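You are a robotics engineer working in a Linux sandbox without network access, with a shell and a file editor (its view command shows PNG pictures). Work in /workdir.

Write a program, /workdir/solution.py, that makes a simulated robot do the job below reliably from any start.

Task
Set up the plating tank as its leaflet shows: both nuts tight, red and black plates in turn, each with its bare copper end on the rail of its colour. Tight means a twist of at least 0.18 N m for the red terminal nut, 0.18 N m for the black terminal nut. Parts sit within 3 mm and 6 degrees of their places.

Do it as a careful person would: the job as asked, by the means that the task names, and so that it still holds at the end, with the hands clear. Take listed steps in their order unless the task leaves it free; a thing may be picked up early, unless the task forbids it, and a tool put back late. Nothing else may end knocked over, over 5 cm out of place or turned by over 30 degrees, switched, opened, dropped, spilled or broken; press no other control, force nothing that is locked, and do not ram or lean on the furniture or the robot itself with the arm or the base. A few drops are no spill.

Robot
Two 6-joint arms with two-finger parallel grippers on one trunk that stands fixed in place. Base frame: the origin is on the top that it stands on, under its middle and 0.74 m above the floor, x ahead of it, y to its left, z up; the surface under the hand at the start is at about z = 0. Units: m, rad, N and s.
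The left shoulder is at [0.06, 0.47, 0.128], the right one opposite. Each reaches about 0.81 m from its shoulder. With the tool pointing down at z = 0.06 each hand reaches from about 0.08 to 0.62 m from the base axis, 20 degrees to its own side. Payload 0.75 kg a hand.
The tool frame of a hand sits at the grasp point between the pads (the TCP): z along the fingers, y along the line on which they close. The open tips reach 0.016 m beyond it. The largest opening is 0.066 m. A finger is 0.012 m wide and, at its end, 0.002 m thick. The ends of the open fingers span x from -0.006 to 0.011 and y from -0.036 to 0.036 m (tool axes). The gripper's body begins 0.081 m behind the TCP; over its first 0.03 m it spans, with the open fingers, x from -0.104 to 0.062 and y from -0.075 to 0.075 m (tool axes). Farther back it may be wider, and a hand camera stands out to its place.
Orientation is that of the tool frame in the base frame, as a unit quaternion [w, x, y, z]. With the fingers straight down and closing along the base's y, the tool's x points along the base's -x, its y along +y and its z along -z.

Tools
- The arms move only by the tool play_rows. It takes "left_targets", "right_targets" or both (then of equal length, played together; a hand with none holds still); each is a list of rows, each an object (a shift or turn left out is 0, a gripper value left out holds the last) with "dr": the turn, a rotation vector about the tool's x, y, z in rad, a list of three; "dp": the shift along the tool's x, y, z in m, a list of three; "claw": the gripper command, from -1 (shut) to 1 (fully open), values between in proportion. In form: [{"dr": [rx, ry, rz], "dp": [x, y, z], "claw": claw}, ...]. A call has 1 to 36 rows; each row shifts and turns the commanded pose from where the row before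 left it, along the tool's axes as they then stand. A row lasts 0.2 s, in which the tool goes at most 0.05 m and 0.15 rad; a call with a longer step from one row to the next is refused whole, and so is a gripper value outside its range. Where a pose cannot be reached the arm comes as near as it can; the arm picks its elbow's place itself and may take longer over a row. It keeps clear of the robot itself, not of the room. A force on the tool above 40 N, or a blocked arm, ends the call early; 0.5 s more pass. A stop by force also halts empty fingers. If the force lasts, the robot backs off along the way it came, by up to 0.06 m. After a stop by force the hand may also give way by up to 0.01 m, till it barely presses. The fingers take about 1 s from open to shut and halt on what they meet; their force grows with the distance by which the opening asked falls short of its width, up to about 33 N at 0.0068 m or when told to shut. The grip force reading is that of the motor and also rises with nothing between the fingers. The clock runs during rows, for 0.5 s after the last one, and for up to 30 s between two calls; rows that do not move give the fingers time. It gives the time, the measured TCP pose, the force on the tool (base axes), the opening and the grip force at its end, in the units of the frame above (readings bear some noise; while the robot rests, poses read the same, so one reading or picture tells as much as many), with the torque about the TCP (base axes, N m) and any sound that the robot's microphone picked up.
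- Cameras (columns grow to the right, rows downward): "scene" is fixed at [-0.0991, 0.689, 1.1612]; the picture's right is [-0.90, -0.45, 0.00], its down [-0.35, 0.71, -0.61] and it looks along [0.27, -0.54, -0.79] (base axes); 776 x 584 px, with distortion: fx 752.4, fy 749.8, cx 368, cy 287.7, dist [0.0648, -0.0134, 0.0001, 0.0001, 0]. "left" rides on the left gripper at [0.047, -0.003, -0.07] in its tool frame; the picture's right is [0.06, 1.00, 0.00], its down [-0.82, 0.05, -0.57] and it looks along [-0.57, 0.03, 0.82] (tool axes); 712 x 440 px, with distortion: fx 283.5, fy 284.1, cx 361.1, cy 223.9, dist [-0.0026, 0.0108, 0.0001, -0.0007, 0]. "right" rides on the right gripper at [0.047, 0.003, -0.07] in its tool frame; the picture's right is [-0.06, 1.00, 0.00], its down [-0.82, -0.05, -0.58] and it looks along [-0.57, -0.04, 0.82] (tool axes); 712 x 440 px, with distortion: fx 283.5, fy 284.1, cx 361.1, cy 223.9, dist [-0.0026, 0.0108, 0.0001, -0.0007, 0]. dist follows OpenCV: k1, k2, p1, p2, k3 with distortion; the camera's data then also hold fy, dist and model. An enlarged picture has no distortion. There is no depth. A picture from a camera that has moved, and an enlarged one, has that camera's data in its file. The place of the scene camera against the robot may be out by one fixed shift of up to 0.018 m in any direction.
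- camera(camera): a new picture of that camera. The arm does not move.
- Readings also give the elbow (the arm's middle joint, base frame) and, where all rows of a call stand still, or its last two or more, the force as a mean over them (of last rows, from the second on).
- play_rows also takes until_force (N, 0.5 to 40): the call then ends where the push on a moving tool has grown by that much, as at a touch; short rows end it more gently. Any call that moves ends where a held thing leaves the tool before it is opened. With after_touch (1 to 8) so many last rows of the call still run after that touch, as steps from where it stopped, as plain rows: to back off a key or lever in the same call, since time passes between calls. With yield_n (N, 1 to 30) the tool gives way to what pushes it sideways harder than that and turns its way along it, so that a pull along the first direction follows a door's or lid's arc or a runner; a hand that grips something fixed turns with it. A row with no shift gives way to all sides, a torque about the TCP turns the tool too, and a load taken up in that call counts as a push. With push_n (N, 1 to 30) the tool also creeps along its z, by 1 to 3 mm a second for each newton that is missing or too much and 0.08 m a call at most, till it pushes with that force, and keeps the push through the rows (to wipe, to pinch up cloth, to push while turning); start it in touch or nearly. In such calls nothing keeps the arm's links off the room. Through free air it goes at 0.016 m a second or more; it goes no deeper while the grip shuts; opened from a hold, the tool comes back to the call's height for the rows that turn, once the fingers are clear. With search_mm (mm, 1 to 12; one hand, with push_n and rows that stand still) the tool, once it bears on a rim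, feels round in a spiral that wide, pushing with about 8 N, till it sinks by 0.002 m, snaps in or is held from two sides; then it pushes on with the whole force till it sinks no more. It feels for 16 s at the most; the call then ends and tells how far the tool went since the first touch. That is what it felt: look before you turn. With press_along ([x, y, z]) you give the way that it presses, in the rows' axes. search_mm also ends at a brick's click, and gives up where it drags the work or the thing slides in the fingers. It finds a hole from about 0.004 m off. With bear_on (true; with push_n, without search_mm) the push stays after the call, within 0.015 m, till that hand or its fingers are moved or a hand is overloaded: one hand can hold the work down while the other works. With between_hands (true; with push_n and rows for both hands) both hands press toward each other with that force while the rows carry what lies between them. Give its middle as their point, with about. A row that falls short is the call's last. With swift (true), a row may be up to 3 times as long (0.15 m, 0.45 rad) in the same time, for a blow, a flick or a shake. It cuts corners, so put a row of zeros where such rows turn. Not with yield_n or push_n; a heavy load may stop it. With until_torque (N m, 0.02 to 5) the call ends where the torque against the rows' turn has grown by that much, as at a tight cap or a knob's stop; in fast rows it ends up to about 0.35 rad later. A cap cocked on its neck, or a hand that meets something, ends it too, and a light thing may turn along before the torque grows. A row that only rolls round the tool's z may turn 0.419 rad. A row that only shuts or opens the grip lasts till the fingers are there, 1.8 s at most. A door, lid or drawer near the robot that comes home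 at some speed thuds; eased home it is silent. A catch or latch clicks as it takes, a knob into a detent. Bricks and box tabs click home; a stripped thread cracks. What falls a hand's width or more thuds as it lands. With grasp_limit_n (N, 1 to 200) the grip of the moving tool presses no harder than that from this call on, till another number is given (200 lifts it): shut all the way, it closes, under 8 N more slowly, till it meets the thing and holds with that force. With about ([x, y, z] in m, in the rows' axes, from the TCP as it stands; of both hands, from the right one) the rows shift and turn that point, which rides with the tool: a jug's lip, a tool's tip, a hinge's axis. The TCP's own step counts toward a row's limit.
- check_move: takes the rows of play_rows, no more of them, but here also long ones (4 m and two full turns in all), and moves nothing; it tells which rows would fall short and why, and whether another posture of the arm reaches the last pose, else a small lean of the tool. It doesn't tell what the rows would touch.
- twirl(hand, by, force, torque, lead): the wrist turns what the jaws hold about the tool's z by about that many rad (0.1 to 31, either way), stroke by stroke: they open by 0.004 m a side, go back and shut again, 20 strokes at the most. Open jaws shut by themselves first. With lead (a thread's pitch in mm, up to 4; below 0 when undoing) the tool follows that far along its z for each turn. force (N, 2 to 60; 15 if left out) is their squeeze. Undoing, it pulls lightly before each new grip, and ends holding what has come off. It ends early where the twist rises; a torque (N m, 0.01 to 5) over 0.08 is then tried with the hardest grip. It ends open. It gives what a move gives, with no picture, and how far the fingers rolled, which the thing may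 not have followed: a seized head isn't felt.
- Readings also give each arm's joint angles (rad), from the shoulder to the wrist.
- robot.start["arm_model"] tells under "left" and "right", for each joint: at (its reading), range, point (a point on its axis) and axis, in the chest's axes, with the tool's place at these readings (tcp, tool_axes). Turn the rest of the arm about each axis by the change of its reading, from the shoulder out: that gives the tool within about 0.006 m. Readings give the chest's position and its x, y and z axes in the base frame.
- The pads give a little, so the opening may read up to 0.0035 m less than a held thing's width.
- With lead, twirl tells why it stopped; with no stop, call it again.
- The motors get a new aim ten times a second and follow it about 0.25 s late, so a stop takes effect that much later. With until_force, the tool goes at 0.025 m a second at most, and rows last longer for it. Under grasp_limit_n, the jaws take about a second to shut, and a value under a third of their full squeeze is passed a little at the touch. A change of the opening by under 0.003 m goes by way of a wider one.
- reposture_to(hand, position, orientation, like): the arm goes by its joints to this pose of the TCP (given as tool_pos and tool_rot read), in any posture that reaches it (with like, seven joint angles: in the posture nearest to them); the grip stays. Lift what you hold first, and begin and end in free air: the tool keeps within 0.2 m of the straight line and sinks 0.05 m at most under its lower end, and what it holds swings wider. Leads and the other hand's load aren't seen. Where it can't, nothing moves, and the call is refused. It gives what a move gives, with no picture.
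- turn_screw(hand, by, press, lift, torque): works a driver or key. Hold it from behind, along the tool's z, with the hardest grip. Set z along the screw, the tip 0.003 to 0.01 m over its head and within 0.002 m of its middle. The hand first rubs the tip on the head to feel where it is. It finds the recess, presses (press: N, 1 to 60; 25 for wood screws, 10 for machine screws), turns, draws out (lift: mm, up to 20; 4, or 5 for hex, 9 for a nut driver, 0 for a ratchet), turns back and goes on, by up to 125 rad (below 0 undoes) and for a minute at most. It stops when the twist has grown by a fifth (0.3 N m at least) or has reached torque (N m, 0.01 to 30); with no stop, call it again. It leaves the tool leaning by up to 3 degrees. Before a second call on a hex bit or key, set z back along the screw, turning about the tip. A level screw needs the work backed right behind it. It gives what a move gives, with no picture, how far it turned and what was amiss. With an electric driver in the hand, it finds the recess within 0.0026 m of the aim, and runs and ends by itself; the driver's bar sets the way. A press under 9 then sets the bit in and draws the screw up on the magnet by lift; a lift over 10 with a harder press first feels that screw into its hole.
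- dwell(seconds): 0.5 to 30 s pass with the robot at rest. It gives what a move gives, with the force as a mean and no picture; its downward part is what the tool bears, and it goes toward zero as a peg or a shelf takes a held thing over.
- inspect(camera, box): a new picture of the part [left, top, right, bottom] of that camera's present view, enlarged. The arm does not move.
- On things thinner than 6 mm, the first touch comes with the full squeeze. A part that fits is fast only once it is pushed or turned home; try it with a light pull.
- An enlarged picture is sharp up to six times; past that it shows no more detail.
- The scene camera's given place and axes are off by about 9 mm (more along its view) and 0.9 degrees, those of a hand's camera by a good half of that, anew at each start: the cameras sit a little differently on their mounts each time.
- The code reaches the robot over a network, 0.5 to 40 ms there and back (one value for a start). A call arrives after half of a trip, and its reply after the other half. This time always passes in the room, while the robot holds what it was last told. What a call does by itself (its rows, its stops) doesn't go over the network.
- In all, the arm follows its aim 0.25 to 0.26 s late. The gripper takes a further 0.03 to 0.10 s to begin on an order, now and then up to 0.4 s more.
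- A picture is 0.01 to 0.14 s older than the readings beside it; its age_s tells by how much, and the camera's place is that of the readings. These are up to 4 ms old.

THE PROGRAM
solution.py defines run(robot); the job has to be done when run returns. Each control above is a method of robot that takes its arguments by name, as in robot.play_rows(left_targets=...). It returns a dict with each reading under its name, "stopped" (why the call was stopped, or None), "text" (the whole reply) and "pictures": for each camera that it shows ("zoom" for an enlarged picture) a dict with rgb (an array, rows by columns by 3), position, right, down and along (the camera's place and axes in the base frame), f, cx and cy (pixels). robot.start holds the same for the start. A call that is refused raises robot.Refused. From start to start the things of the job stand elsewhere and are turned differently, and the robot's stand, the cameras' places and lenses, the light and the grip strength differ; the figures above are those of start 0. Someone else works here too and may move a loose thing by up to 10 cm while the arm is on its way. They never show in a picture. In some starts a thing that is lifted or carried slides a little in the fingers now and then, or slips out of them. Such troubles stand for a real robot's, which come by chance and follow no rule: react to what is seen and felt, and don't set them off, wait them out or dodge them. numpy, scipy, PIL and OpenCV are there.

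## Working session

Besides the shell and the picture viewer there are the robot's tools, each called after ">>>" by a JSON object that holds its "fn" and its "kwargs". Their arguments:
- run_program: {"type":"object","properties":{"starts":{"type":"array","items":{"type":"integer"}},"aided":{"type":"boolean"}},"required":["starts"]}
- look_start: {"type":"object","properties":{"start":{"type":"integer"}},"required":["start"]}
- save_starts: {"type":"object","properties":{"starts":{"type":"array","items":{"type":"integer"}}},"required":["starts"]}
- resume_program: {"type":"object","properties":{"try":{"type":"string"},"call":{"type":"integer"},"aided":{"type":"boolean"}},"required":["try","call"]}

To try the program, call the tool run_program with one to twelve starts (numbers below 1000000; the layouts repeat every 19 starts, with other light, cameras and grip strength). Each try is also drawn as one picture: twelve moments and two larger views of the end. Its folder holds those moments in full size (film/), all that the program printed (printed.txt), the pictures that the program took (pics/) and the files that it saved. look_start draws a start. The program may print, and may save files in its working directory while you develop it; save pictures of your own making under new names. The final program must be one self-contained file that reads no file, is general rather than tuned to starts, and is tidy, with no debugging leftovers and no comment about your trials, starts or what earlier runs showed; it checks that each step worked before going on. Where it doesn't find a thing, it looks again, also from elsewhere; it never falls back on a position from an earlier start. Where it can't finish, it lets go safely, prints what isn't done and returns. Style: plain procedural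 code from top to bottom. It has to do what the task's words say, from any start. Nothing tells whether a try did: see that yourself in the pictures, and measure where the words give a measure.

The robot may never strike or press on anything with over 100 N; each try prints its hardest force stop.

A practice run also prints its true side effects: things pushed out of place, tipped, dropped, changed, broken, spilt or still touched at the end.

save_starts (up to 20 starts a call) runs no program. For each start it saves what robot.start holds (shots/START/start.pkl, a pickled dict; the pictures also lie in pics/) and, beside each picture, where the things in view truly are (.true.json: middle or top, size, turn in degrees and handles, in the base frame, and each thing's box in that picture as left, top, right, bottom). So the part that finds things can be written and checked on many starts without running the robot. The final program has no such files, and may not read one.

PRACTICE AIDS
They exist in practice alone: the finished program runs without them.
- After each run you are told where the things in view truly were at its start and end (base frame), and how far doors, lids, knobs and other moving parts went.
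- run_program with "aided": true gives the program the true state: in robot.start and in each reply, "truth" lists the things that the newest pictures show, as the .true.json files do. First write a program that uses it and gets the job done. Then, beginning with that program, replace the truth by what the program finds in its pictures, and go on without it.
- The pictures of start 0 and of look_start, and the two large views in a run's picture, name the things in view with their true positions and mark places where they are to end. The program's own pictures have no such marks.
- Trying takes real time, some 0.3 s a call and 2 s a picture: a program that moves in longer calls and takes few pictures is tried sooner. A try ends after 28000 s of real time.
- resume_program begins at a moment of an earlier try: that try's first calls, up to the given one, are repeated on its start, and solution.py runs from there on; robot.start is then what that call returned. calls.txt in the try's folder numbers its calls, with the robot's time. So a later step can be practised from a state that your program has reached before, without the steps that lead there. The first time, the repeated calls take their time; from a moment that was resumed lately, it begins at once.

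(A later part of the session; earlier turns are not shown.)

```bash
cd /workdir && ls && ls src && wc -l src/* z_*.py && cat mk.sh && cat src/a_head.py src/b_shapes.py
```

```text
__pycache__
ba.py
dev.py
e1.py
e2.py
e3.py
e4.py
e5.py
e6.py
ed.py
exp_base.py
exp_kin.py
fin.py
kin0.py
kin_test.py
mk.sh
mod0.py
mont.py
off.py
pics
plot.py
pm.py
runs
shots
solution.py
src
src_ctx3
start0
survey
sv.py
t1.py
t10.py
t11.py
t12.py
t13.py
t14.py
t15.py
t16.py
t17.py
t18.py
t19.py
t2.py
t20.py
t21.py
t22.py
t3.py
t4.py
t5.py
t6.py
t7.py
t8.py
t9.py
v
vis0.py
z_dev.py
z_e7.py
z_e8.py
z_e9.py
a_head.py
b_shapes.py
c_kin.py
d_vision.py
e_find.py
g_setup.py
h_move.py
i_look.py
j_plan.py
k_steps.py
   91 src/a_head.py
  154 src/b_shapes.py
   57 src/c_kin.py
  226 src/d_vision.py
  179 src/e_find.py
  103 src/g_setup.py
  218 src/h_move.py
   54 src/i_look.py
  146 src/j_plan.py
  242 src/k_steps.py
   35 z_dev.py
   15 z_e7.py
   13 z_e8.py
   15 z_e9.py
 1548 total
#!/bin/bash
cd /workdir; cat src/[a-y]_*.py z_dev.py "$@" > solution.py; python -m py_compile solution.py
"""Sets up the plating tank as its leaflet shows.

The parts are found with the two hand cameras by fitting solid models to the edges in the pictures. One Kalman
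filter holds the parts' poses together with the errors of the arms and the camera mounts, so every look also
calibrates the robot. Each part is then picked, looked at in the fingers, lowered into its place and checked.
"""
from types import SimpleNamespace as Record

import cv2
import numpy as np
from numpy.linalg import inv, norm
from scipy.optimize import linear_sum_assignment
from scipy.spatial import ConvexHull
from scipy.spatial.transform import Rotation

MM = 0.001
DEG = np.pi / 180
UP = np.array([0.0, 0.0, 1.0])

world = Record()


class Trouble(Exception):
    """A step did not go as planned."""


# ---------------------------------------------------------------- geometry

def pose(position=(0, 0, 0), rotation=np.eye(3)):
    matrix = np.eye(4)
    matrix[:3, :3] = rotation
    matrix[:3, 3] = position
    return matrix


def rot_x(angle):
    c, s = np.cos(angle), np.sin(angle)
    return np.array([[1, 0, 0], [0, c, -s], [0, s, c]])


def rot_y(angle):
    c, s = np.cos(angle), np.sin(angle)
    return np.array([[c, 0, s], [0, 1, 0], [-s, 0, c]])


def rot_z(angle):
    c, s = np.cos(angle), np.sin(angle)
    return np.array([[c, -s, 0], [s, c, 0], [0, 0, 1]])


def skew(v):
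    return np.array([[0, -v[2], v[1]], [v[2], 0, -v[0]], [-v[1], v[0], 0]])


def twist(x):
    """The pose of a shift x[:3] and a rotation vector x[3:]."""
    return pose(x[:3], cv2.Rodrigues(np.array(x[3:], float))[0])


def between(a, b):
    """The shift and rotation vector that lead from pose a to pose b, in a's axes."""
    step = inv(a) @ b
    r = step[:3, :3]
    axis = np.array([r[2, 1] - r[1, 2], r[0, 2] - r[2, 0], r[1, 0] - r[0, 1]]) / 2
    angle = np.arctan2(norm(axis), (np.trace(r) - 1) / 2)
    return np.r_[step[:3, 3], axis / np.sinc(angle / np.pi) if angle < 3 else cv2.Rodrigues(r)[0][:, 0]]


def adjoint(matrix):
    """Carries a small shift and turn from a pose's own axes into its parent's."""
    r = matrix[:3, :3]
    return np.block([[r, skew(matrix[:3, 3]) @ r], [np.zeros((3, 3)), r]])


def apply(matrix, points):
    return np.asarray(points) @ matrix[:3, :3].T + matrix[:3, 3]


def raised(matrix, height):
    return pose(UP * height) @ matrix


def tilt_of(matrix):
    return np.arccos(np.clip(matrix[2, 2], -1, 1))


def spread(shift_mm, turn_deg):
    """The covariance of a pose from its standard deviations."""
    return np.diag(np.r_[np.ones(3) * shift_mm * MM, np.ones(3) * turn_deg * DEG] ** 2)


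# ---------------------------------------------------------------- shapes (mm)

# Mean and width of log(red / green), log(green / blue) and log brightness of each surface.
TONES = {
    'red': (1.0, 0.19, 5.05, 0.2, 0.14, 0.5),
    'copper': (0.53, 0.58, 4.95, 0.13, 0.17, 0.55),
    'orange': (0.65, 0.97, 5.3, 0.13, 0.25, 0.4),
    'yellow': (0.2, 1.45, 5.3, 0.12, 0.4, 0.4),
    'green': (-0.68, 0.52, 4.75, 0.22, 0.14, 0.45),
    'blue': (-0.34, -0.42, 4.8, 0.15, 0.1, 0.45),
    'black': (0.06, 0.11, 3.95, 0.085, 0.09, 0.5),
    'grey': (0.03, 0.08, 4.65, 0.08, 0.08, 0.33),
    'white': (0.05, 0.12, 5.35, 0.08, 0.11, 0.33),
    'steel': (0, 0, 4.8, 0.2, 0.2, 1.2),
    'pit': (0, 0, 4.5, 9, 9, 9),
    'hole': (0, 0, 4.5, 9, 9, 9),
    'blind': (0, 0, 4.5, 9, 9, 9),
}
COLOUR = {name: index for index, name in enumerate(TONES)}
TONE_TABLE = np.array(list(TONES.values()), 'f4')


def box(x0, x1, y0, y1, z0, z1):
    return [(x, y, z) for x in (x0, x1) for y in (y0, y1) for z in (z0, z1)]


def ring(radius, z, count, x=0, y=0):
    return [(x + radius * np.cos(a), y + radius * np.sin(a), z) for a in np.arange(count) * 2 * np.pi / count]


def lathe(x, y, profile, count=20):
    return [point for radius, z in profile for point in ring(radius, z, count, x, y)]


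def hole(x, y, radius, z, look='hole'):
    return look, lathe(x, y, [(radius, z - 0.05), (radius, z + 0.05)])


def make_shape(solids, marks=(), step=3):
    """A model of convex solids, each (colour, corners), with points along their edges.

    The marks, each (colour, points, wanted), say where a picture should and should not show a colour.
    """
    shape, rows = Record(solids=[]), []
    for index, (colour, corners) in enumerate(solids):
        corners = np.array(corners, float) * MM
        hull = ConvexHull(corners)
        normals = hull.equations[:, :3]
        shape.solids.append(Record(colour=COLOUR[colour], corners=corners,
                                   planes=np.unique(hull.equations.round(6), axis=0)))
        for face, triangle in enumerate(hull.simplices):
            for corner, other in enumerate(hull.neighbors[face]):
                a, b = corners[np.delete(triangle, corner)]
                length = norm(b - a)
                if other > face and normals[face] @ normals[other] < 0.99999 and length > 0.4 * MM:
                    count = max(1, round(length / MM / step))
                    rows += [[*(a + (b - a) * (k + 0.5) / count), *(b - a) / length, *normals[face], *normals[other],
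                              length / count, index, COLOUR[colour]] for k in range(count)]
    rows = np.array(rows)
    shape.points, shape.along, shape.side_a, shape.side_b = np.split(rows[:, :12], 4, axis=1)
    shape.length, shape.solid, shape.colour = rows[:, 12], rows[:, 13].astype(int), rows[:, 14].astype(int)
    shape.corners = np.vstack([solid.corners for solid in shape.solids])
    shape.marks = [(COLOUR[colour], np.array(points, 'f4') * MM, wanted) for colour, points, wanted in marks]
    return shape


def tank_shape():
    """Origin: the middle of the rim's top; +x: the end with two holes and the studs; +y: the red side."""
    solids = [hole(-107, 0, 7.7, 0), hole(107, 18, 5.7, 0), hole(107, -18, 3.7, 0),
              ('white', box(-130, 130, -62, 62, -95.5, -81.5))]
    for s, colour in ((1, 'red'), (-1, 'black')):
        solids += [('grey', box(-124, 124, s * 40, s * 60, -7, 0)), ('grey', box(s * 96, s * 124, -40, 40, -15.6, 0)),
                   (colour, box(-90, 90, s * 45.3, s * 60.3, -0.05, 0.1))]
        solids += [('steel', lathe(x, s * 50, [(3, 0), (3, 7.2), (1.75, 12.4)], 12)) for x in (-104, 104)]
    xs = (12, -81, -60, -36, -12, 36, 60, 81)
    marks = [('red', [(x, 53, 0) for x in xs], True), ('black', [(x, -53, 0) for x in xs], True),
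             ('red', [(-97, 56, 0), (97, 56, 0)], False), ('red', [(x, y, 0) for x in xs[1::2] for y in (40, 66)], False)]
    return make_shape(solids, marks)


def sparger_shape():
    """Origin: the middle of the pipe ring's underside; the riser stands at -x."""
    solids = [('grey', lathe(-89, 0, [(4.85, 8), (4.85, 95.5)], 16)),
              ('blue', lathe(-89, 0, [(7, 95.5), (7, 120), (5.3, 122)]))]
    for s in (1, -1):
        solids += [('grey', [(z, x, y) for x, y, z in lathe(s * 32, 5, [(5, -93), (5, 93)], 16)]),
                   ('grey', [(x, z, y) for x, y, z in lathe(s * 89, 5, [(5, -36), (5, 36)], 16)])]
    xs = (-70, -35, 0, 35, 70)
    marks = [('blue', [(-89, 0, 117), (-89, 0, 102)], True),
             ('grey', [(x, y, 5) for x in xs for y in (-32, 32)] + [(89, -15, 5), (89, 15, 5)], True),
             ('grey', [(x, y, 5) for x in xs[1:] for y in (-46, -18, 18, 46)], False)]
    return make_shape(solids, marks)


def rail_shape(colour):
    """Origin: the middle of the underside; x along the rail."""
    solids = [('copper', box(-113.8, 113.8, -6.75, 6.75, 0, 5)), hole(-104, 0, 3.75, 5), hole(104, 0, 3.75, 5)]
    for s in (1, -1):
        for x in (0, 24, 48, 72):
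            profile = [(x + 4.6, 5), (x + 4.6, 10), (x + 6.75, 13)]
            profile += [(x + 19.4, 5), (x + 19.4, 10), (x + 17.25, 13)] if x < 72 else [(85.9, 5), (84.6, 13)]
            solids.append((colour, [(s * x, y, z) for x, z in profile for y in (-6.8, 6.8)]))
    marks = [(colour, [(x, 0, 10) for x in (12, -12, 36, -36, 60, -60, 81, -81)], True),
             ('copper', [(x, 0, 4) for x in (0, 24, -24, 48, -48, 72, -72)], True),
             ('copper', [(x, 0, 4) for x in (-110.5, -95, 95, 110.5)], True),
             ('copper', [(-120, 0, 4), (120, 0, 4)], False)]
    return make_shape(solids, marks)


def nut_shape(colour):
    """Origin: the middle of the boss's underside."""
    solids = [(colour, lathe(0, 0, [(11.8, 6), (12.8, 7), (12.8, 15.8), (11.8, 16.8)], 24)),
              (colour, lathe(0, 0, [(6.8, 0), (6.8, 6)])), hole(0, 0, 3.3, 16.8, 'pit'), hole(0, 0, 3.3, 0, 'pit')]
    marks = [(colour, [(7, 0, 11.5)] + ring(10, 11.5, 12)[k::3] + ring(6.5, 11.5, 6)[k::3], True) for k in range(3)]
    return make_shape(solids, marks + [(colour, ring(19, 11.5, 8), False)])


def plate_shape(colour):
    """Origin: the middle of the bar's underside; +x: the bare copper end."""
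    tab = box(-15.8, 15.8, -3.05, 3.05, 7.1, 26.5) + box(-14.9, 14.9, -3.95, 3.95, 7.1, 26.5)
    solids = [('copper', box(-30.5, 62, -3.85, 3.85, 0, 7.1)), ('white', box(-62, -30.5, -3.85, 3.85, 0, 7.1)),
              (colour, tab + box(-14, 14, -2.15, 2.15, 7.1, 27.4)),
              ('steel', box(-38, 38, -1.1, 1.1, -63, 0) + box(-34, 34, -1.1, 1.1, -69, 0))]
    marks = [(colour, [(x, 0, 22) for x in (0, -12, 12)], True), ('copper', [(x, 0, 4) for x in (28, 43, 58)], True),
             ('white', [(x, 0, 4) for x in (-36, -47, -58)], True), ('copper', [(68, 0, 4), (-36, 0, 4)], False)]
    return make_shape(solids, marks)


def probe_shape(colour, cap, stem):
    """Origin: the tip."""
    solids = [(colour, lathe(0, 0, [(cap, 60), (cap, 87.7), (cap - 1.5, 90)])),
              ('steel', lathe(0, 0, [(stem - 1.35, 0), (stem, 2), (stem, 60)], 16))]
    marks = [(colour, [(0, 0, 86), (0, 0, 65)] + ring(cap - 3, 76, 4), True), (colour, ring(cap + 9, 76, 6), False)]
    return make_shape(solids, marks)


def leaflet_shape():
    """Origin: the middle of the lower edge; z up the board, which faces -x."""
    paper = [(0, y, 4) for y in (0, -180, -90, 90, 180)] + [(0, y, z) for y in (190, 75, -66, -204) for z in (50, 130)]
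    drawings = [(0, y, z) for y in (-85, -135, -185) for z in (28, 66)] + [(0, y, 62) for y in (-25, 0, 25)]
    beside = [(-10, y, -10) for y in (0, -180, -90, 90, 180)] + [(0, y, z) for y in (-225, 225) for z in (20, 70)]
    return make_shape([('white', box(0, 1, -210, 210, 0, 300))],
                      [('white', paper, True), ('white', drawings, False), ('white', beside, False)], step=6)


def finger_solids(opening, tip=(-1.6, 8.4)):
    """The fingers in the tool frame at an opening in mm, each as its wedge and the bulge behind it."""
    wedge = box(*tip, 0, 1.75, 15.9, 15.9) + box(-18.8, 17.8, 4.8, 22.5, -31.6, -31.6)
    bulge = [(x, y, z) for x, z in ((17, -29.5), (24, -37), (28, -48), (24, -57), (-20, -30), (-32, -52), (-25, -77),
                                    (15, -77)) for y in (3, 42)]
    return [(colour, [(x, s * (y + opening / 2), z) for x, y, z in part])
            for s in (1, -1) for colour, part in (('black', wedge), ('blind', bulge))]
```

```bash
cd /workdir && cat src/c_kin.py src/d_vision.py
```

```text
# ---------------------------------------------------------------- arm kinematics

LOWEST = np.array([-2.0, -1.2, 0.30, -2.2, 0.25, -3.0])
HIGHEST = np.array([2.0, 1.2, 2.9, 2.2, 2.15, 3.0])
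UPPER_ARM = np.array([0.0595, 0, 0.3])
FOREARM = 0.3
HAND = 0.1998


def chain(arm, q):
    """The nominal tool pose at joint angles q, and its motion (shift at the origin, turn) for each joint."""
    s = -arm.side
    waist = rot_z(s * q[0])
    upper = waist @ rot_y(q[1])
    elbow = arm.shoulder + upper @ UPPER_ARM
    fore = upper @ rot_y(q[2]) @ rot_z(s * q[3])
    wrist = elbow + fore[:, 2] * FOREARM
    hand = fore @ rot_y(q[4]) @ rot_z(s * q[5])
    axes = np.array([s * UP, waist[:, 1], waist[:, 1], s * fore[:, 2], fore[:, 1], s * hand[:, 2]])
    points = np.array([arm.shoulder, arm.shoulder, elbow, wrist, wrist, wrist])
    return pose(wrist + hand[:, 2] * HAND, hand), np.c_[np.cross(points, axes), axes].T


def nominal_joints(arm, tool):
    """The joint angles of a nominal tool pose, or None beyond the arm's length."""
    s = -arm.side
    wrist = tool[:3, 3] - HAND * tool[:3, 2] - arm.shoulder
    upper, crook = norm(UPPER_ARM), np.arctan2(UPPER_ARM[0], UPPER_ARM[2])
    cosine = (wrist @ wrist - upper ** 2 - FOREARM ** 2) / (2 * upper * FOREARM)
    if abs(cosine) > 1:
        return None
    waist, bend = np.arctan2(wrist[1], wrist[0]), np.arccos(cosine)
    pitch = np.arctan2(norm(wrist[:2]), wrist[2]) - np.arctan2(FOREARM * np.sin(bend), upper + FOREARM * cosine)
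    w = (rot_z(waist) @ rot_y(pitch + bend)).T @ tool[:3, :3]
    return np.array([s * waist, pitch - crook, bend + crook, s * np.arctan2(w[1, 2], w[0, 2]),
                     np.arccos(np.clip(w[2, 2], -1, 1)), s * np.arctan2(w[2, 1], -w[2, 0])])


def tool_pose(arm, q=None):
    """Where the tool truly is at the joint readings q (by default the present ones)."""
    return arm.base @ chain(arm, (arm.q if q is None else q) + arm.offset)[0]


def joints(arm, tool, margin=0.0):
    """The joint readings at which the tool truly has this pose, or None if it is out of reach."""
    q = nominal_joints(arm, inv(arm.base) @ tool)
    if q is None:
        return None
    q = q - arm.offset
    return q if (q > LOWEST + margin).all() and (q < HIGHEST - margin).all() else None


def pointing(yaw, lean=0.0):
    """Fingers down, with the camera on the side of the yaw and the tips leaning toward that side."""
    return rot_z(yaw) @ rot_y(-lean) @ np.diag([1.0, -1.0, -1.0])


# ---------------------------------------------------------------- pictures

NEAR_BOX = [118, 0, 594, 294]
WIDE_BOX = [0, 0, 712, 440]


def take_view(arm, crop=WIDE_BOX):
    picture = world.robot.inspect(camera=arm.name, box=crop)['pictures']['zoom']
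    return Record(arm=arm, q=arm.q, image=picture['rgb'].astype('f4'), size=np.array(picture['rgb'].shape[1::-1]),
                  f=picture['f'], centre=np.array([picture['cx'], picture['cy']]), maps={},
                  fingers=make_shape(finger_solids(arm.opening / MM), step=2))


def camera_pose(view):
    return tool_pose(view.arm, view.q) @ view.arm.eye


def pixels(view, points):
    return points[..., :2] / np.maximum(points[..., 2:], 0.005) * view.f + view.centre


def likeness(rgb, colour):
    """How well pixels match the colours with these indices, from 0 to 1."""
    level = np.log(rgb + 8)
    red, green, blue = level[..., 0], level[..., 1], level[..., 2]
    tone, total = TONE_TABLE[colour], 0
    for k, value in enumerate((red - green, green - blue, np.maximum(np.maximum(red, green), blue))):
        total = total + np.maximum(abs(value - tone[..., k]) / tone[..., k + 3] - 0.7, 0) ** 2
    return np.exp(-0.5 * total)


def colour_map(view, colour):
    """The likeness of a colour all over a picture; -1 on the fingers and on the border."""
    if colour not in view.maps:
        found = cv2.GaussianBlur(likeness(cv2.GaussianBlur(view.image, (0, 0), 0.7), colour), (0, 0), 0.8)
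        for solid in view.fingers.solids:
            corners = pixels(view, apply(inv(view.arm.eye), solid.corners)).round().astype('i4')
            cv2.fillConvexPoly(found, cv2.convexHull(corners), -1)
        view.maps[colour] = cv2.rectangle(found, (0, 0), tuple(view.size - 1), -1)
    return view.maps[colour]


def first_hits(shape, placed, rays):
    """For rays from the camera (z = 1): the depth and the index of the first solid of a shape that they meet."""
    depth, index = np.full(len(rays), np.inf), np.full(len(rays), -1)
    origin, x, y = inv(placed)[:3, 3], rays[:, 0], rays[:, 1]
    for k, solid in enumerate(shape.solids):
        corners = apply(placed, solid.corners)
        flat = corners[:, :2] / np.maximum(corners[:, 2:], 1e-4)
        low, high = flat.min(0), flat.max(0)
        near = np.flatnonzero((x >= low[0]) & (x <= high[0]) & (y >= low[1]) & (y <= high[1]))
        if len(near):
            slope = rays[near] @ (placed[:3, :3] @ solid.planes[:, :3].T) + 1e-12
            cut = -(solid.planes[:, :3] @ origin + solid.planes[:, 3]) / slope
            enter, leave = np.where(slope < 0, cut, 0).max(1), np.where(slope > 0, cut, np.inf).min(1)
            hit = (enter < leave) & (enter < depth[near])
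            depth[near[hit]], index[near[hit]] = enter[hit], k
    return depth, index


def scenery(view, but=None):
    """The fingers and the known things, each as (shape, pose in the camera's frame)."""
    to_camera = inv(camera_pose(view))
    return [(view.fingers, inv(view.arm.eye))] + [
        (thing.shape, inv(view.arm.eye) @ thing.pose if thing.hand is view.arm else to_camera @ world_pose(thing))
        for thing in known_things() if thing is not but]


def outline(view, shape, placed, others):
    """The visible edge points of a shape: their indices, normals in the picture and the colours beyond them."""
    sight = shape.points - inv(placed)[:3, 3]
    index = np.flatnonzero(((shape.side_a * sight).sum(1) * (shape.side_b * sight).sum(1) < 0)
                           & (shape.colour != COLOUR['blind']))
    points = apply(placed, shape.points[index])
    uv = pixels(view, points)
    inside = (points[:, 2] > 0.01) & (uv > 4).all(1) & (uv < view.size - 5).all(1)
    index, points = index[inside], points[inside]
    normal = np.cross(shape.along[index], sight[index])
    normal *= np.sign((normal * (shape.side_a + shape.side_b)[index]).sum(1))[:, None]
    normal = (normal @ placed[:3, :3].T)[:, :2]
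    normal /= norm(normal, axis=1)[:, None] + 1e-12
    gap = np.c_[normal, np.zeros(len(index))] * 1.5 / view.f
    rays = np.vstack([points / points[:, 2:] - gap, points / points[:, 2:] + gap])
    depth, own = first_hits(shape, placed, rays)
    colour = np.array([solid.colour for solid in shape.solids] + [-1])[own]
    for other, there in others:
        other_depth, hit = first_hits(other, there, rays)
        nearer = other_depth < depth - 1.0 * MM
        depth[nearer], own[nearer] = other_depth[nearer], -1
        colour[nearer] = np.array([solid.colour for solid in other.solids])[hit[nearer]]
    n = len(index)
    beyond = colour[n:]
    keep = ((own[:n] == shape.solid[index]) & (beyond != shape.colour[index]) & (beyond != COLOUR['blind'])
            & ((depth[n:] > points[:, 2] - 4 * MM) | (own[n:] >= 0)))
    return index[keep], normal[keep], beyond[keep]


def find_edges(view, uv, normal, inner, outer, reach):
    """For each outline point: the offset along its normal to the likeliest edge, and that edge's score."""
    steps = np.arange(-reach - 2, reach + 2.1)
    line = uv[:, None] + normal[:, None] * steps[:, None]
    tangent = (normal[:, ::-1] * [1, -1])[:, None]
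    profile = sum(cv2.remap(view.image, (line + tangent * side).astype('f4'), None, cv2.INTER_LINEAR,
                            borderMode=cv2.BORDER_REPLICATE) for side in (-1.5, 0, 1.5)) / 3
    slope = norm(profile[:, 2:] - profile[:, :-2], axis=2)
    before, here, after = slope[:, :-2], slope[:, 1:-1], slope[:, 2:]
    inner, outer = inner[:, None], outer[:, None]
    beyond = np.where(outer >= 0, likeness(profile[:, 4:], outer), 1)
    beyond *= np.where(inner < COLOUR['grey'], 1 - 0.7 * likeness(profile[:, 4:], inner), 1)
    beyond *= (inner != COLOUR['pit']) | (profile[:, :-4].sum(2) < 0.8 * profile[:, 4:].sum(2))
    score = here / (here + 25) * likeness(profile[:, :-4], inner) * (0.15 * (inner != COLOUR['pit']) + 0.85 * beyond)
    score *= ((here >= before) & (here > after) & (here > 7)) * np.exp(-0.7 * (steps[2:-2] / reach) ** 2)
    best = np.arange(len(uv)), score.argmax(1)
    curve = before[best] - 2 * here[best] + after[best] - 1e-6
    return steps[2:-2][best[1]] + np.clip(0.5 * (before[best] - after[best]) / curve, -0.5, 0.5), score[best]


def fit_shape(view, shape, start, expected, covariance, others, reaches=(9, 5, 3, 3)):
    """Fits a shape's pose in the camera's frame to a picture, given a prior; tells how much of the outline agrees."""
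    placed, prior = start, inv(covariance)
    for turn, reach in enumerate(reaches):
        if turn % 2 == 0:
            index, normal, beyond = outline(view, shape, placed, others)
            points, length = shape.points[index], shape.length[index]
            if len(index) < 8:
                return Record(placed=placed, quality=0.0, seen=0.0, shown=0.0, snug=0.0, surprise=0.0)
        uv = pixels(view, apply(placed, points))
        offset, score = find_edges(view, uv, normal, shape.colour[index], beyond, reach)
        target = uv + normal * offset[:, None]
        trust = np.minimum(score / 0.3, 1) * (score > 0.04) * np.minimum(length / (3 * MM), 1)
        for step in range(5):
            there = apply(placed, points)
            miss = ((target - pixels(view, there)) * normal).sum(1)
            pull = np.c_[normal, -(normal * there[:, :2]).sum(1) / there[:, 2]] * view.f / there[:, 2:] @ placed[:3, :3]
            jacobian = np.c_[pull, np.cross(points, pull)]
            weight = trust / (1 + (miss / max(0.7, reach / 2 * 0.7 ** step)) ** 2) ** 2
            information = jacobian.T @ (jacobian * weight[:, None])
            gradient = jacobian.T @ (weight * miss) - prior @ between(expected, placed)
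            placed = placed @ twist(np.linalg.solve(information + prior, gradient))
    agrees = (abs(miss) < 1.2) & (score > 0.08)
    snug = np.average(np.exp(-miss ** 2) * agrees, weights=length * (shape.colour[index] != COLOUR['steel']) + 1e-9)
    length = length * (shape.colour[index] < COLOUR['steel'])
    delta = between(expected, placed)
    return Record(placed=placed, information=information, delta=delta, surprise=delta @ prior @ delta, snug=snug,
                  quality=length[agrees].sum() / (length.sum() + 1e-9), seen=length[agrees].sum(), shown=length.sum(), uv=pixels(view, there), ok=agrees)


def mark_scores(view, shape, rotations, positions):
    """How well a shape's colour marks agree with a picture, for arrays of poses in the camera's frame."""
    total = 1
    for colour, points, wanted in shape.marks:
        there = (points @ np.swapaxes(rotations, -1, -2).astype('f4')) + positions[..., None, :].astype('f4')
        scale = np.float32(view.f) / np.maximum(there[..., 2], 0.005)
        u, v = (np.clip(there[..., k] * scale + np.float32(view.centre[k] + 0.5), 0, view.size[k] - 1).astype('i4')
                for k in (0, 1))
        value = colour_map(view, colour)[v, u]
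        agreement = np.where(value < 0, 0.4, value if wanted else 1 - value).mean(-1)
        total = total * (0.05 + 0.95 * agreement if wanted else 0.25 + 0.75 * agreement)
    return total


# ---------------------------------------------------------------- the filter

ARM_STATES = 18


def known_things():
    return [thing for thing in world.things if thing.pose is not None and not (thing.seated and world.tank.pose is None)]


def world_pose(thing):
    if thing.hand:
        return tool_pose(thing.hand) @ thing.pose
    return world.tank.pose @ thing.pose if thing.seated else thing.pose


def set_pose(thing, matrix, covariance, hand=None, seated=False):
    """Starts a thing's estimate anew: in the base frame, in the frame of the hand that holds it, or in the tank's."""
    thing.pose, thing.hand, thing.seated = matrix, hand, seated
    world.covariance[thing.slot, :] = 0
    world.covariance[:, thing.slot] = 0
    world.covariance[thing.slot, thing.slot] = covariance


def loosen(thing, covariance):
    world.covariance[thing.slot, thing.slot] += covariance


def expect(view, thing):
    """A thing's pose in the camera's frame, and its Jacobian over the filter's state. No thing: the fingers."""
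    arm = view.arm
    jacobian = np.zeros((6, len(world.covariance)))
    if thing is None:
        placed = inv(arm.eye)
    elif thing.hand is arm:
        placed = inv(arm.eye) @ thing.pose
    else:
        placed = inv(camera_pose(view)) @ world_pose(thing)
        to_thing = -adjoint(inv(world_pose(thing)) @ arm.base)
        jacobian[:, arm.first:arm.first + 6] = to_thing @ chain(arm, view.q + arm.offset)[1]
        jacobian[:, arm.first + 6:arm.first + 12] = to_thing @ adjoint(pose(arm.shoulder))
        if thing.seated:
            jacobian[:, world.tank.slot] = adjoint(inv(thing.pose))
    jacobian[:, arm.first + 12:arm.first + 18] = -adjoint(inv(placed))
    if thing is not None:
        jacobian[:, thing.slot] = np.eye(6)
    doubt, distance = jacobian @ world.covariance @ jacobian.T, norm(placed[:3, 3])
    return placed, jacobian, doubt + 0.01 * np.diag(np.diag(doubt)) + spread(0.15 + 6 * distance ** 2, 0.05 + 0.5 * distance)


def absorb(fit, jacobian, covariance):
    """Takes a fit into the filter."""
    link = world.covariance @ jacobian.T
    change = link @ np.linalg.solve(covariance, fit.delta)
    gain = fit.information @ inv(np.eye(6) + covariance @ fit.information)
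    world.covariance -= link @ (gain + gain.T) @ link.T / 2
    for arm in world.arms:
        offset, base, eye = change[arm.first:arm.first + ARM_STATES].reshape(3, 6)
        arm.offset = arm.offset + offset
        arm.base = arm.base @ pose(arm.shoulder) @ twist(base) @ pose(-arm.shoulder)
        arm.eye = arm.eye @ twist(eye)
    for thing in world.things:
        if thing.pose is not None:
            thing.pose = thing.pose @ twist(change[thing.slot])
```

```bash
cd /workdir && cat src/e_find.py src/g_setup.py src/i_look.py
```

```text
# ---------------------------------------------------------------- finding things

# The plates' rack and the probes' holder (mm): how far they go on past the last part, half their width, their height.
STANDS = {'plate': (22, 52, 80), 'probe': (24, 18, 45)}
CELL = 5 * MM
CELLS = np.stack(np.meshgrid(np.arange(0, 0.66, CELL), np.arange(-0.6, 0.6, CELL), 0.0, indexing='ij'), -1)[:, :, 0]


def climb(view, shape, start, covariance, rounds=(1, 0.6, 0.3, 0.15), count=150):
    """Shifts and turns a pose at random, within a covariance, toward a better mark score."""
    root, best, top = np.linalg.cholesky(covariance), start, 0
    for scale in rounds:
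        steps = world.random.standard_normal((count, 6)) @ root.T * scale
        steps[0] = 0
        turn = np.cross(np.eye(3), steps[:, None, 3:])
        scores = mark_scores(view, shape, best[:3, :3] @ (np.eye(3) + turn + turn @ turn / 2), apply(best, steps[:, :3]))
        best, top = best @ twist(steps[scores.argmax()]), scores.max()
    return best, top


def measure(view, thing, tries=0):
    """Fits a thing near where it is expected; tries adds wider searches within its uncertainty."""
    shape = view.fingers if thing is None else thing.shape
    expected, jacobian, covariance = expect(view, thing)
    others = [] if thing is None else scenery(view, thing)
    best = fit_shape(view, shape, expected, expected, covariance, others)
    shown = best.shown
    for attempt in range(tries):
        if best.quality > 0.9:
            break
        if shape.marks and attempt % 2:
            start, reaches = climb(view, shape, expected, covariance, count=400)[0], (14, 9, 5, 3, 3)
        else:
            start = expected @ twist(np.linalg.cholesky(covariance) @ world.random.standard_normal(6) * (attempt > 0))
            reaches = (25, 18, 12, 8, 5, 3, 3) if thing else (60, 40, 25, 14, 9, 5, 3)
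        fit = fit_shape(view, shape, start, expected, covariance, others, reaches)
        if merit(fit) > 1.03 * merit(best):
            best = fit
    best.jacobian, best.covariance, best.shown = jacobian, covariance, shown
    return best


def merit(fit):
    return fit.quality * fit.seen * (fit.surprise < 30)


def credible(fit, thing):
    return fit.quality > thing.least_quality and fit.seen > thing.least_seen and fit.surprise < 30


def track(view, thing, tries=0):
    """Updates a thing from a picture if it shows there as expected."""
    fit = measure(view, thing, tries)
    if fit.seen: DEBUG("track", thing.name, view.arm.name, fit.quality, fit.seen, fit.surprise, (fit.delta*1000).round(), (np.sqrt(np.diag(fit.covariance))*1000).round())
    if credible(fit, thing):
        absorb(fit, fit.jacobian, fit.covariance)
    return credible(fit, thing)


def calibrate_eye(views):
    """Finds the camera's place on the hand from the fingers, which stay dark while the background changes."""
    view = Record(**vars(views[0]))
    view.image = np.max([v.image for v in views], axis=0)
    fit = measure(view, None, tries=25)
    if fit.quality < 0.75:
        raise Trouble(f'the {view.arm.name} camera does not show its fingers')
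    absorb(fit, fit.jacobian, fit.covariance)


def guesses(view, thing, rest):
    """Poses (score, base frame) in a rest at which the thing's marks match a picture."""
    shape, camera = thing.shape, camera_pose(view)
    colour, anchor = shape.marks[0][0], rest.rotation @ shape.marks[0][1][0]
    height = rest.height + anchor[2]
    step = max(2, round(thing.grain * view.f / (camera[2, 3] - height)))
    uv = np.argwhere(colour_map(view, colour)[::step, ::step] > 0.35)[:, ::-1] * step
    rays = np.c_[(uv - view.centre) / view.f, np.ones(len(uv))]
    sight = rays @ camera[:3, :3].T
    depth = (height - camera[2, 3]) / np.minimum(sight[:, 2], -1e-6)
    spots = camera[:3, 3] + sight * depth[:, None]
    keep = (spots[:, 0] > -0.02) & (spots[:, 0] < 0.72) & (abs(spots[:, 1]) < 0.8) & (depth > 0)
    stands = [(stand, inv(camera) @ there) for kind, stand, there in world.stands if kind != thing.kind]
    for other, there in scenery(view, thing) + stands:
        other_depth, hit = first_hits(other, there, rays)
        keep &= (hit < 0) | (other_depth > depth + 12 * MM)
    spots = world.random.permutation(spots[keep])[:4000]
    if not len(spots):
        return []
    turns = np.array([rot_z(yaw * DEG) for yaw in rest.yaws])
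    to_camera = inv(camera)
    rotations = to_camera[:3, :3] @ turns @ rest.rotation
    scores = np.vstack([mark_scores(view, shape, rotations, apply(to_camera, part[:, None] - turns @ anchor))
                        for part in np.array_split(spots, 1 + len(spots) * len(turns) // 20000)])
    found = []
    while len(found) < 8 and scores.max() > 0.06:
        spot, yaw = np.unravel_index(scores.argmax(), scores.shape)
        found.append((scores.max(), pose(spots[spot] - turns[yaw] @ anchor, turns[yaw] @ rest.rotation)))
        alike = turns[:, :, 0] @ turns[yaw, :, 0] > np.cos(25 * DEG)
        scores[np.ix_(norm(spots - spots[spot], axis=1) < 12 * MM, alike)] = 0
    return found


def rest_covariance(matrix, rest):
    to_thing = adjoint(pose(rotation=matrix[:3, :3].T))
    return to_thing @ spread([15, 15, rest.height_doubt], [rest.tilt_doubt, rest.tilt_doubt, 8]) @ to_thing.T


def detect(views, thing, rests):
    """Searches pictures for a thing in any of these rests and starts its estimate at the best match."""
    thing.pose, thing.hand, thing.seated, candidates, best = None, None, False, [], None
    for view in views:
        to_camera = inv(camera_pose(view))
        for rest in rests:
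            for score, matrix in guesses(view, thing, rest):
                doubt = spread(2, 1) + rest_covariance(matrix, rest) / 4
                start, score = climb(view, thing.shape, to_camera @ matrix, doubt)
                candidates.append((score, view, rest, matrix, start))
    candidates.sort(key=lambda candidate: -candidate[0])
    for score, view, rest, matrix, start in candidates[:60 if thing.kind == 'nut' else 14]:
        if best and best[0] > 0.9 * score ** 0.3:
            break
        set_pose(thing, matrix, rest_covariance(matrix, rest))
        expected, jacobian, covariance = expect(view, thing)
        fit = fit_shape(view, thing.shape, start, expected, covariance, scenery(view, thing))
        worth = fit.snug * rest.odds * score ** 0.3 * min(1, fit.seen / thing.least_seen / 2)
        DEBUG('cand', thing.name, score, tilt_of(matrix)/DEG, fit.snug, fit.quality, fit.seen, getattr(fit,'surprise',0), matrix[:3, 3])
        spot = (camera_pose(view) @ fit.placed)[:3, 3]
        taken = any(other is not thing and other.kind == thing.kind and norm(world_pose(other)[:3, 3] - spot) < 10 * MM
                    for other in known_things())
        if credible(fit, thing) and not taken and (best is None or worth > best[0]):
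            best = worth, view, rest, matrix, fit, jacobian, covariance
    thing.pose = None
    if best is None:
        return False
    worth, view, rest, matrix, fit, jacobian, covariance = best
    set_pose(thing, matrix, rest_covariance(matrix, rest))
    absorb(fit, jacobian, covariance)
    DEBUG('found', thing.name, worth, fit.quality, fit.seen)
    for other in views:
        if other is not view and thing.kind != 'leaflet':
            track(other, thing, tries=2)
    return True


def note_stands(kind):
    """Puts a box where the upright things of a kind stand in a row: the plates' rack or the probes' holder."""
    spots = np.array([thing.pose[:3, 3] for thing in world.things if thing.kind == kind and thing.pose is not None
                      and not thing.seated and thing.hand is None and tilt_of(thing.pose) < 15 * DEG])
    if len(spots) == sum(thing.kind == kind for thing in world.things):
        half_length, half_width, height = STANDS[kind]
        middle = spots.mean(0) * [1, 1, 0]
        along = np.linalg.svd((spots - middle)[:, :2])[2][0]
        reach = (spots - middle)[:, :2] @ along / MM
        shape = make_shape([('white', box(reach.min() - half_length, reach.max() + half_length, -half_width, half_width,
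                                          0, height))])
        world.stands = [stand for stand in world.stands if stand[0] != kind]
        world.stands.append((kind, shape, pose(middle, rot_z(np.arctan2(along[1], along[0])))))


def find_things(views):
    """Searches pictures for all things whose places are not known."""
    for thing in world.things:
        if thing.pose is None and detect(views, thing, thing.rests) and thing.kind in STANDS:
            note_stands(thing.kind)


def map_table(views):
    """Marks the cells of the table that have its own colour in at least one picture."""
    world.bare = np.zeros(CELLS.shape[:2], bool)
    for arm in world.arms:
        tints = []
        for view in (view for view in views if view.arm is arm):
            uv = pixels(view, apply(inv(camera_pose(view)), CELLS)).astype('f4')
            level = np.log(cv2.remap(cv2.blur(view.image, (3, 3)), uv, None, cv2.INTER_LINEAR) + 8)
            shown = cv2.remap(colour_map(view, COLOUR['white']) + 1, uv, None, cv2.INTER_NEAREST) > 0.5
            tints.append(np.where(shown, level[..., 0] - level[..., 2], np.nan))
        world.bare |= (abs(np.array(tints) - np.nanpercentile(tints, 30)) < 0.09).any(0)


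# ---------------------------------------------------------------- the things and the robot

RIM = 95.5 * MM


def make_rest(height, yaws, rotation=np.eye(3), height_doubt=0.5, tilt_doubt=0.5, odds=1.0):
    """A way to lie: the origin's height (mm), the yaws to try, and how sure height (mm) and tilt (degrees) are."""
    return Record(height=height * MM, yaws=yaws, rotation=rotation, height_doubt=height_doubt, tilt_doubt=tilt_doubt,
                  odds=odds)


def make_grasps(pinch, depth, floor, width, gap, yaws, cost=0.0, leans=range(-48, 49, 8), pad=2.5):
    """Ways to pinch a point of a thing (mm), so far from the fingertips and with these no lower than the floor."""
    grasps = []
    for lean in leans:
        point = np.array(pinch, float)
        point[2] = max(point[2], floor + depth * np.cos(lean * DEG) + 8.5 * abs(np.sin(lean * DEG)))
        for yaw in yaws:
            rotation = pointing(yaw * DEG, lean * DEG)
            grasps.append(Record(tool=pose((point - rotation @ [pad, 0, 15.9 - depth]) * MM, rotation), pinch=point * MM,
                                 width=width * MM, opening=(width + 2 * gap) * MM, lean=lean, yaw=yaw,
                                 cost=cost + min((lean / 25) ** 2, 4)))
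    return grasps


# For each kind (mm): how far it must be lifted to come free, how far over its place it begins to enter, how much of its
# outline a picture must show, how finely it is sought; and the share of the outline that must fit, and its like yaws.
KINDS = {
    'tank': (0, 0, 200, 6, 0.55, [0]),
    'leaflet': (0, 0, 150, 10, 0.35, [0]),
    'sparger': (45, 77, 200, 4, 0.45, [0]),
    'rail': (30, 12.5, 150, 4, 0.55, [0, 180]),
    'nut': (25, 7.5, 35, 3, 0.75, range(0, 360, 15)),
    'plate': (90, 70, 90, 3.5, 0.4, [0]),
    'probe': (55, 60, 35, 2, 0.55, range(0, 360, 15)),
}


def add_thing(name, kind, shape, rests, grasps=(), place=(0, 0, 0), yaw=0):
    """Lists a thing with its place (mm, degrees) in the tank's frame."""
    first, (lift, entry, least_seen, grain, least_quality, like_yaws) = 2 * ARM_STATES + 6 * len(world.things), KINDS[kind]
    thing = Record(name=name, kind=kind, shape=shape, rests=rests, grasps=grasps, lift=lift * MM, entry=entry * MM,
                   least_seen=least_seen * MM, grain=grain * MM, least_quality=least_quality,
                   turns=[pose(rotation=rot_z(like * DEG)) for like in like_yaws], round=len(like_yaws) > 2,
                   place=pose(np.array(place) * MM, rot_z(yaw * DEG)), slot=slice(first, first + 6),
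                   pose=None, hand=None, seated=False, done=False, failures=0)
    world.things.append(thing)
    return thing


def make_things():
    """Lists the things in the order in which they are sought."""
    world.things, fine, coarse = [], range(0, 360, 4), range(0, 360, 15)
    world.tank = add_thing('tank', 'tank', tank_shape(), [make_rest(95.5, fine, height_doubt=0.3, tilt_doubt=0.1)])
    grasps = make_grasps((0, 0, 19), 8, 9, 7.9, 3.5, (0, 180)) + make_grasps((0, 0, 19), 8, 9.5, 31.6, 4, (90, 270), 0.5)
    for colour, yaw, xs in (('red', 90, (-72, -24, 24, 72)), ('black', -90, (-48, 0, 48))):
        shape, rests = plate_shape(colour), [make_rest(83, fine, height_doubt=1, tilt_doubt=1.5)]
        for k, x in enumerate(xs):
            add_thing(f'{colour} plate {k + 1}', 'plate', shape, rests, grasps, (x, 0, 5), yaw)
    add_thing('sparger', 'sparger', sparger_shape(), [make_rest(8, fine, height_doubt=4, tilt_doubt=2)],
              [grasp for yaw in coarse for grasp in make_grasps((-89, 0, 109), 10, 98, 14, 5, [yaw], 3 * np.cos(yaw * DEG) ** 2)],
              (0.5, 0, -76.5))
    grasps = [grasp for x in (12, -12, 36, -36) for grasp in make_grasps((x, 0, 9), 6, 2.5, 13.6, 4, (0, 180), (x / 30) ** 2)]
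    grasps += make_grasps((0, 0, 9), 3, 6, 38.8, 2.3, (90, 270), 3, range(-16, 17, 8))
    for colour, y in (('red', 50), ('black', -50)):
        rests = [make_rest(8, np.arange(0, 360, 2.4), height_doubt=8, tilt_doubt=5)]
        add_thing(f'{colour} rail', 'rail', rail_shape(colour), rests, grasps, (0, y, 0))
    for name, colour, cap, stem, x, y in (('heater', 'orange', 9.9, 7, -107, 0), ('probe', 'green', 7.9, 5, 107, 18),
                                          ('thermometer', 'yellow', 7.4, 3, 107, -18)):
        add_thing(name, 'probe', probe_shape(colour, cap, stem), [make_rest(8, [0], height_doubt=1, tilt_doubt=2)],
                  make_grasps((0, 0, 79), 8, 65, 2 * cap, 4, coarse), (x, y, -60))
    world.leaflet = add_thing('leaflet', 'leaflet', leaflet_shape(), [make_rest(3, range(-30, 31, 3), rot_y(30 * DEG), 2, 1)])
    rests = [make_rest(3, [0], height_doubt=5, tilt_doubt=5), make_rest(6, range(0, 360, 30), rot_y(47 * DEG), 4, 6, 0.9),
             make_rest(15, range(0, 360, 30), rot_y(90 * DEG), 4, 5, 0.9)]
    grasps = (make_grasps((0, 0, 13), 4, 8.5, 25.6, 4, coarse, leans=(-8, 0, 8), pad=0)
              + make_grasps((0, 0, 11.4), 5, 2, 25.6, 4, coarse, 0.2, [*range(-176, -15, 8), *range(16, 177, 8)]))
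    for colour, y in (('red', 50), ('black', -50)):
        add_thing(f'{colour} nut', 'nut', nut_shape(colour), rests, grasps, (104, y, 5))


def make_arm(name, side, start):
    arm = Record(name=name, side=side, shoulder=np.array([0.06, 0.47 * side, 0.128]), first=ARM_STATES * (side < 0),
                 offset=np.zeros(6), base=np.eye(4), bias=np.zeros(6), held=None, synced=False)
    arm.q = np.delete(start['arm_model'][name]['at'], 2)
    arm.aim, arm.opening = arm.q.copy(), start[name + '_gripper_width']
    picture = start['pictures'][name]
    axes = np.array([picture['right'], picture['down'], picture['along']]).T
    arm.eye = inv(chain(arm, arm.q)[0]) @ pose(picture['position'], cv2.Rodrigues(cv2.Rodrigues(axes)[0])[0])
    arm.home = np.array([0, -0.3, 1.4, 0, 1.75, 0])
    return arm


def set_up(robot):
    world.robot, world.random, world.hands, world.bare, world.slots = robot, np.random.default_rng(0), {}, None, []
    world.arms = [make_arm('left', 1, robot.start), make_arm('right', -1, robot.start)]
    make_things()
    trunk = make_shape([('grey', lathe(0, 0, [(58, 0), (58, 70)])), ('grey', lathe(0, 0, [(30, 70), (30, 600)], 10))], step=10)
    foot = make_shape([('grey', lathe(0, 0, [(100, 0), (100, 15), (60, 50), (60, 130)], 24))], step=10)
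    world.stands = [('trunk', trunk, np.eye(4))] + [('foot', foot, pose(arm.shoulder * [1, 1, 0])) for arm in world.arms]
    doubt = np.r_[0.025, 0.02, 0.025, 0.045, 0.04, 0.04, [2 * MM] * 3, [0.25 * DEG] * 3, [4.5 * MM] * 3, [0.4 * DEG] * 3]
    world.covariance = np.diag(np.r_[doubt, doubt, np.zeros(6 * len(world.things))] ** 2)


# ---------------------------------------------------------------- looking about

# Where the left camera goes to see the table: x, y, z, yaw and lean (degrees). The right one mirrors it.
SURVEY = [(0.28, 0.03, 0.42, -90, 22), (0.29, 0.2, 0.43, -90, 17), (0.31, 0.37, 0.44, -90, 17), (0.33, 0.53, 0.44, 90, 17)]
AHEAD = 0.2, 0.2, 0.42, -20, 48


def view_from(arm, x, y, z, yaw, lean, crop=NEAR_BOX):
    rotation = pointing(yaw * arm.side * DEG, lean * DEG)
    travel(arm, joints_for(arm, pose([x, y * arm.side, z] - rotation @ arm.eye[:3, 3], rotation)))
    return take_view(arm, crop)


def view_of(arm, point, distance, crop=NEAR_BOX):
    """A picture of a point from a distance, from one of the sides that the arm reaches easily."""
    choices = []
    for yaw in range(0, 360, 20):
        for lean in (10, 20, 30, 40):
            rotation = pointing(yaw * DEG, lean * DEG)
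            sight = rotation @ rot_y(-14 * DEG)[:, 2]
            q = joints(arm, pose(point - distance * sight - rotation @ arm.eye[:3, 3], rotation), 0.1)
            if q is not None and q[2] > 0.6:
                choices.append((abs(lean - 15) / 15 + abs(q - arm.q).max() / 3 + world.random.random(), q))
    for cost, q in sorted(choices, key=lambda choice: choice[0]):
        if room_along(arm, [lifted(arm, q)]) > 0.02:
            travel(arm, lifted(arm, q))
            return take_view(arm, crop)
    raise Trouble(f'the {arm.name} camera cannot be brought over a place')


def survey():
    """Looks the whole table over, drops the places that no longer hold and searches for what is missing."""
    views, shake = [], world.random.uniform(-1, 1, 5) * [0.02, 0.04, 0.01, 30, 6] * (world.bare is not None)
    for arm in world.arms:
        grip(arm, WIDE_OPEN)
        views += [view_from(arm, *(spot + shake)) for spot in SURVEY]
        if world.bare is None:
            calibrate_eye(views[-len(SURVEY):])
        if world.leaflet.pose is None and arm.side > 0:
            views.append(view_from(arm, *AHEAD, WIDE_BOX))
    for thing in known_things():
        if not thing.seated and thing is not world.leaflet:
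            loosen(thing, spread(1, 0.5))
            if not sum(track(view, thing, tries=2) for view in views):
                thing.pose = None
    if world.tank.pose is None and not detect(views, world.tank, world.tank.rests):
        raise Trouble('the tank is not to be seen')
    for arm in world.arms[::-1]:
        views.append(view_of(arm, world.tank.pose[:3, 3], 0.33))
        track(views[-1], world.tank, tries=4)
    find_things(views)
    map_table(views)
```

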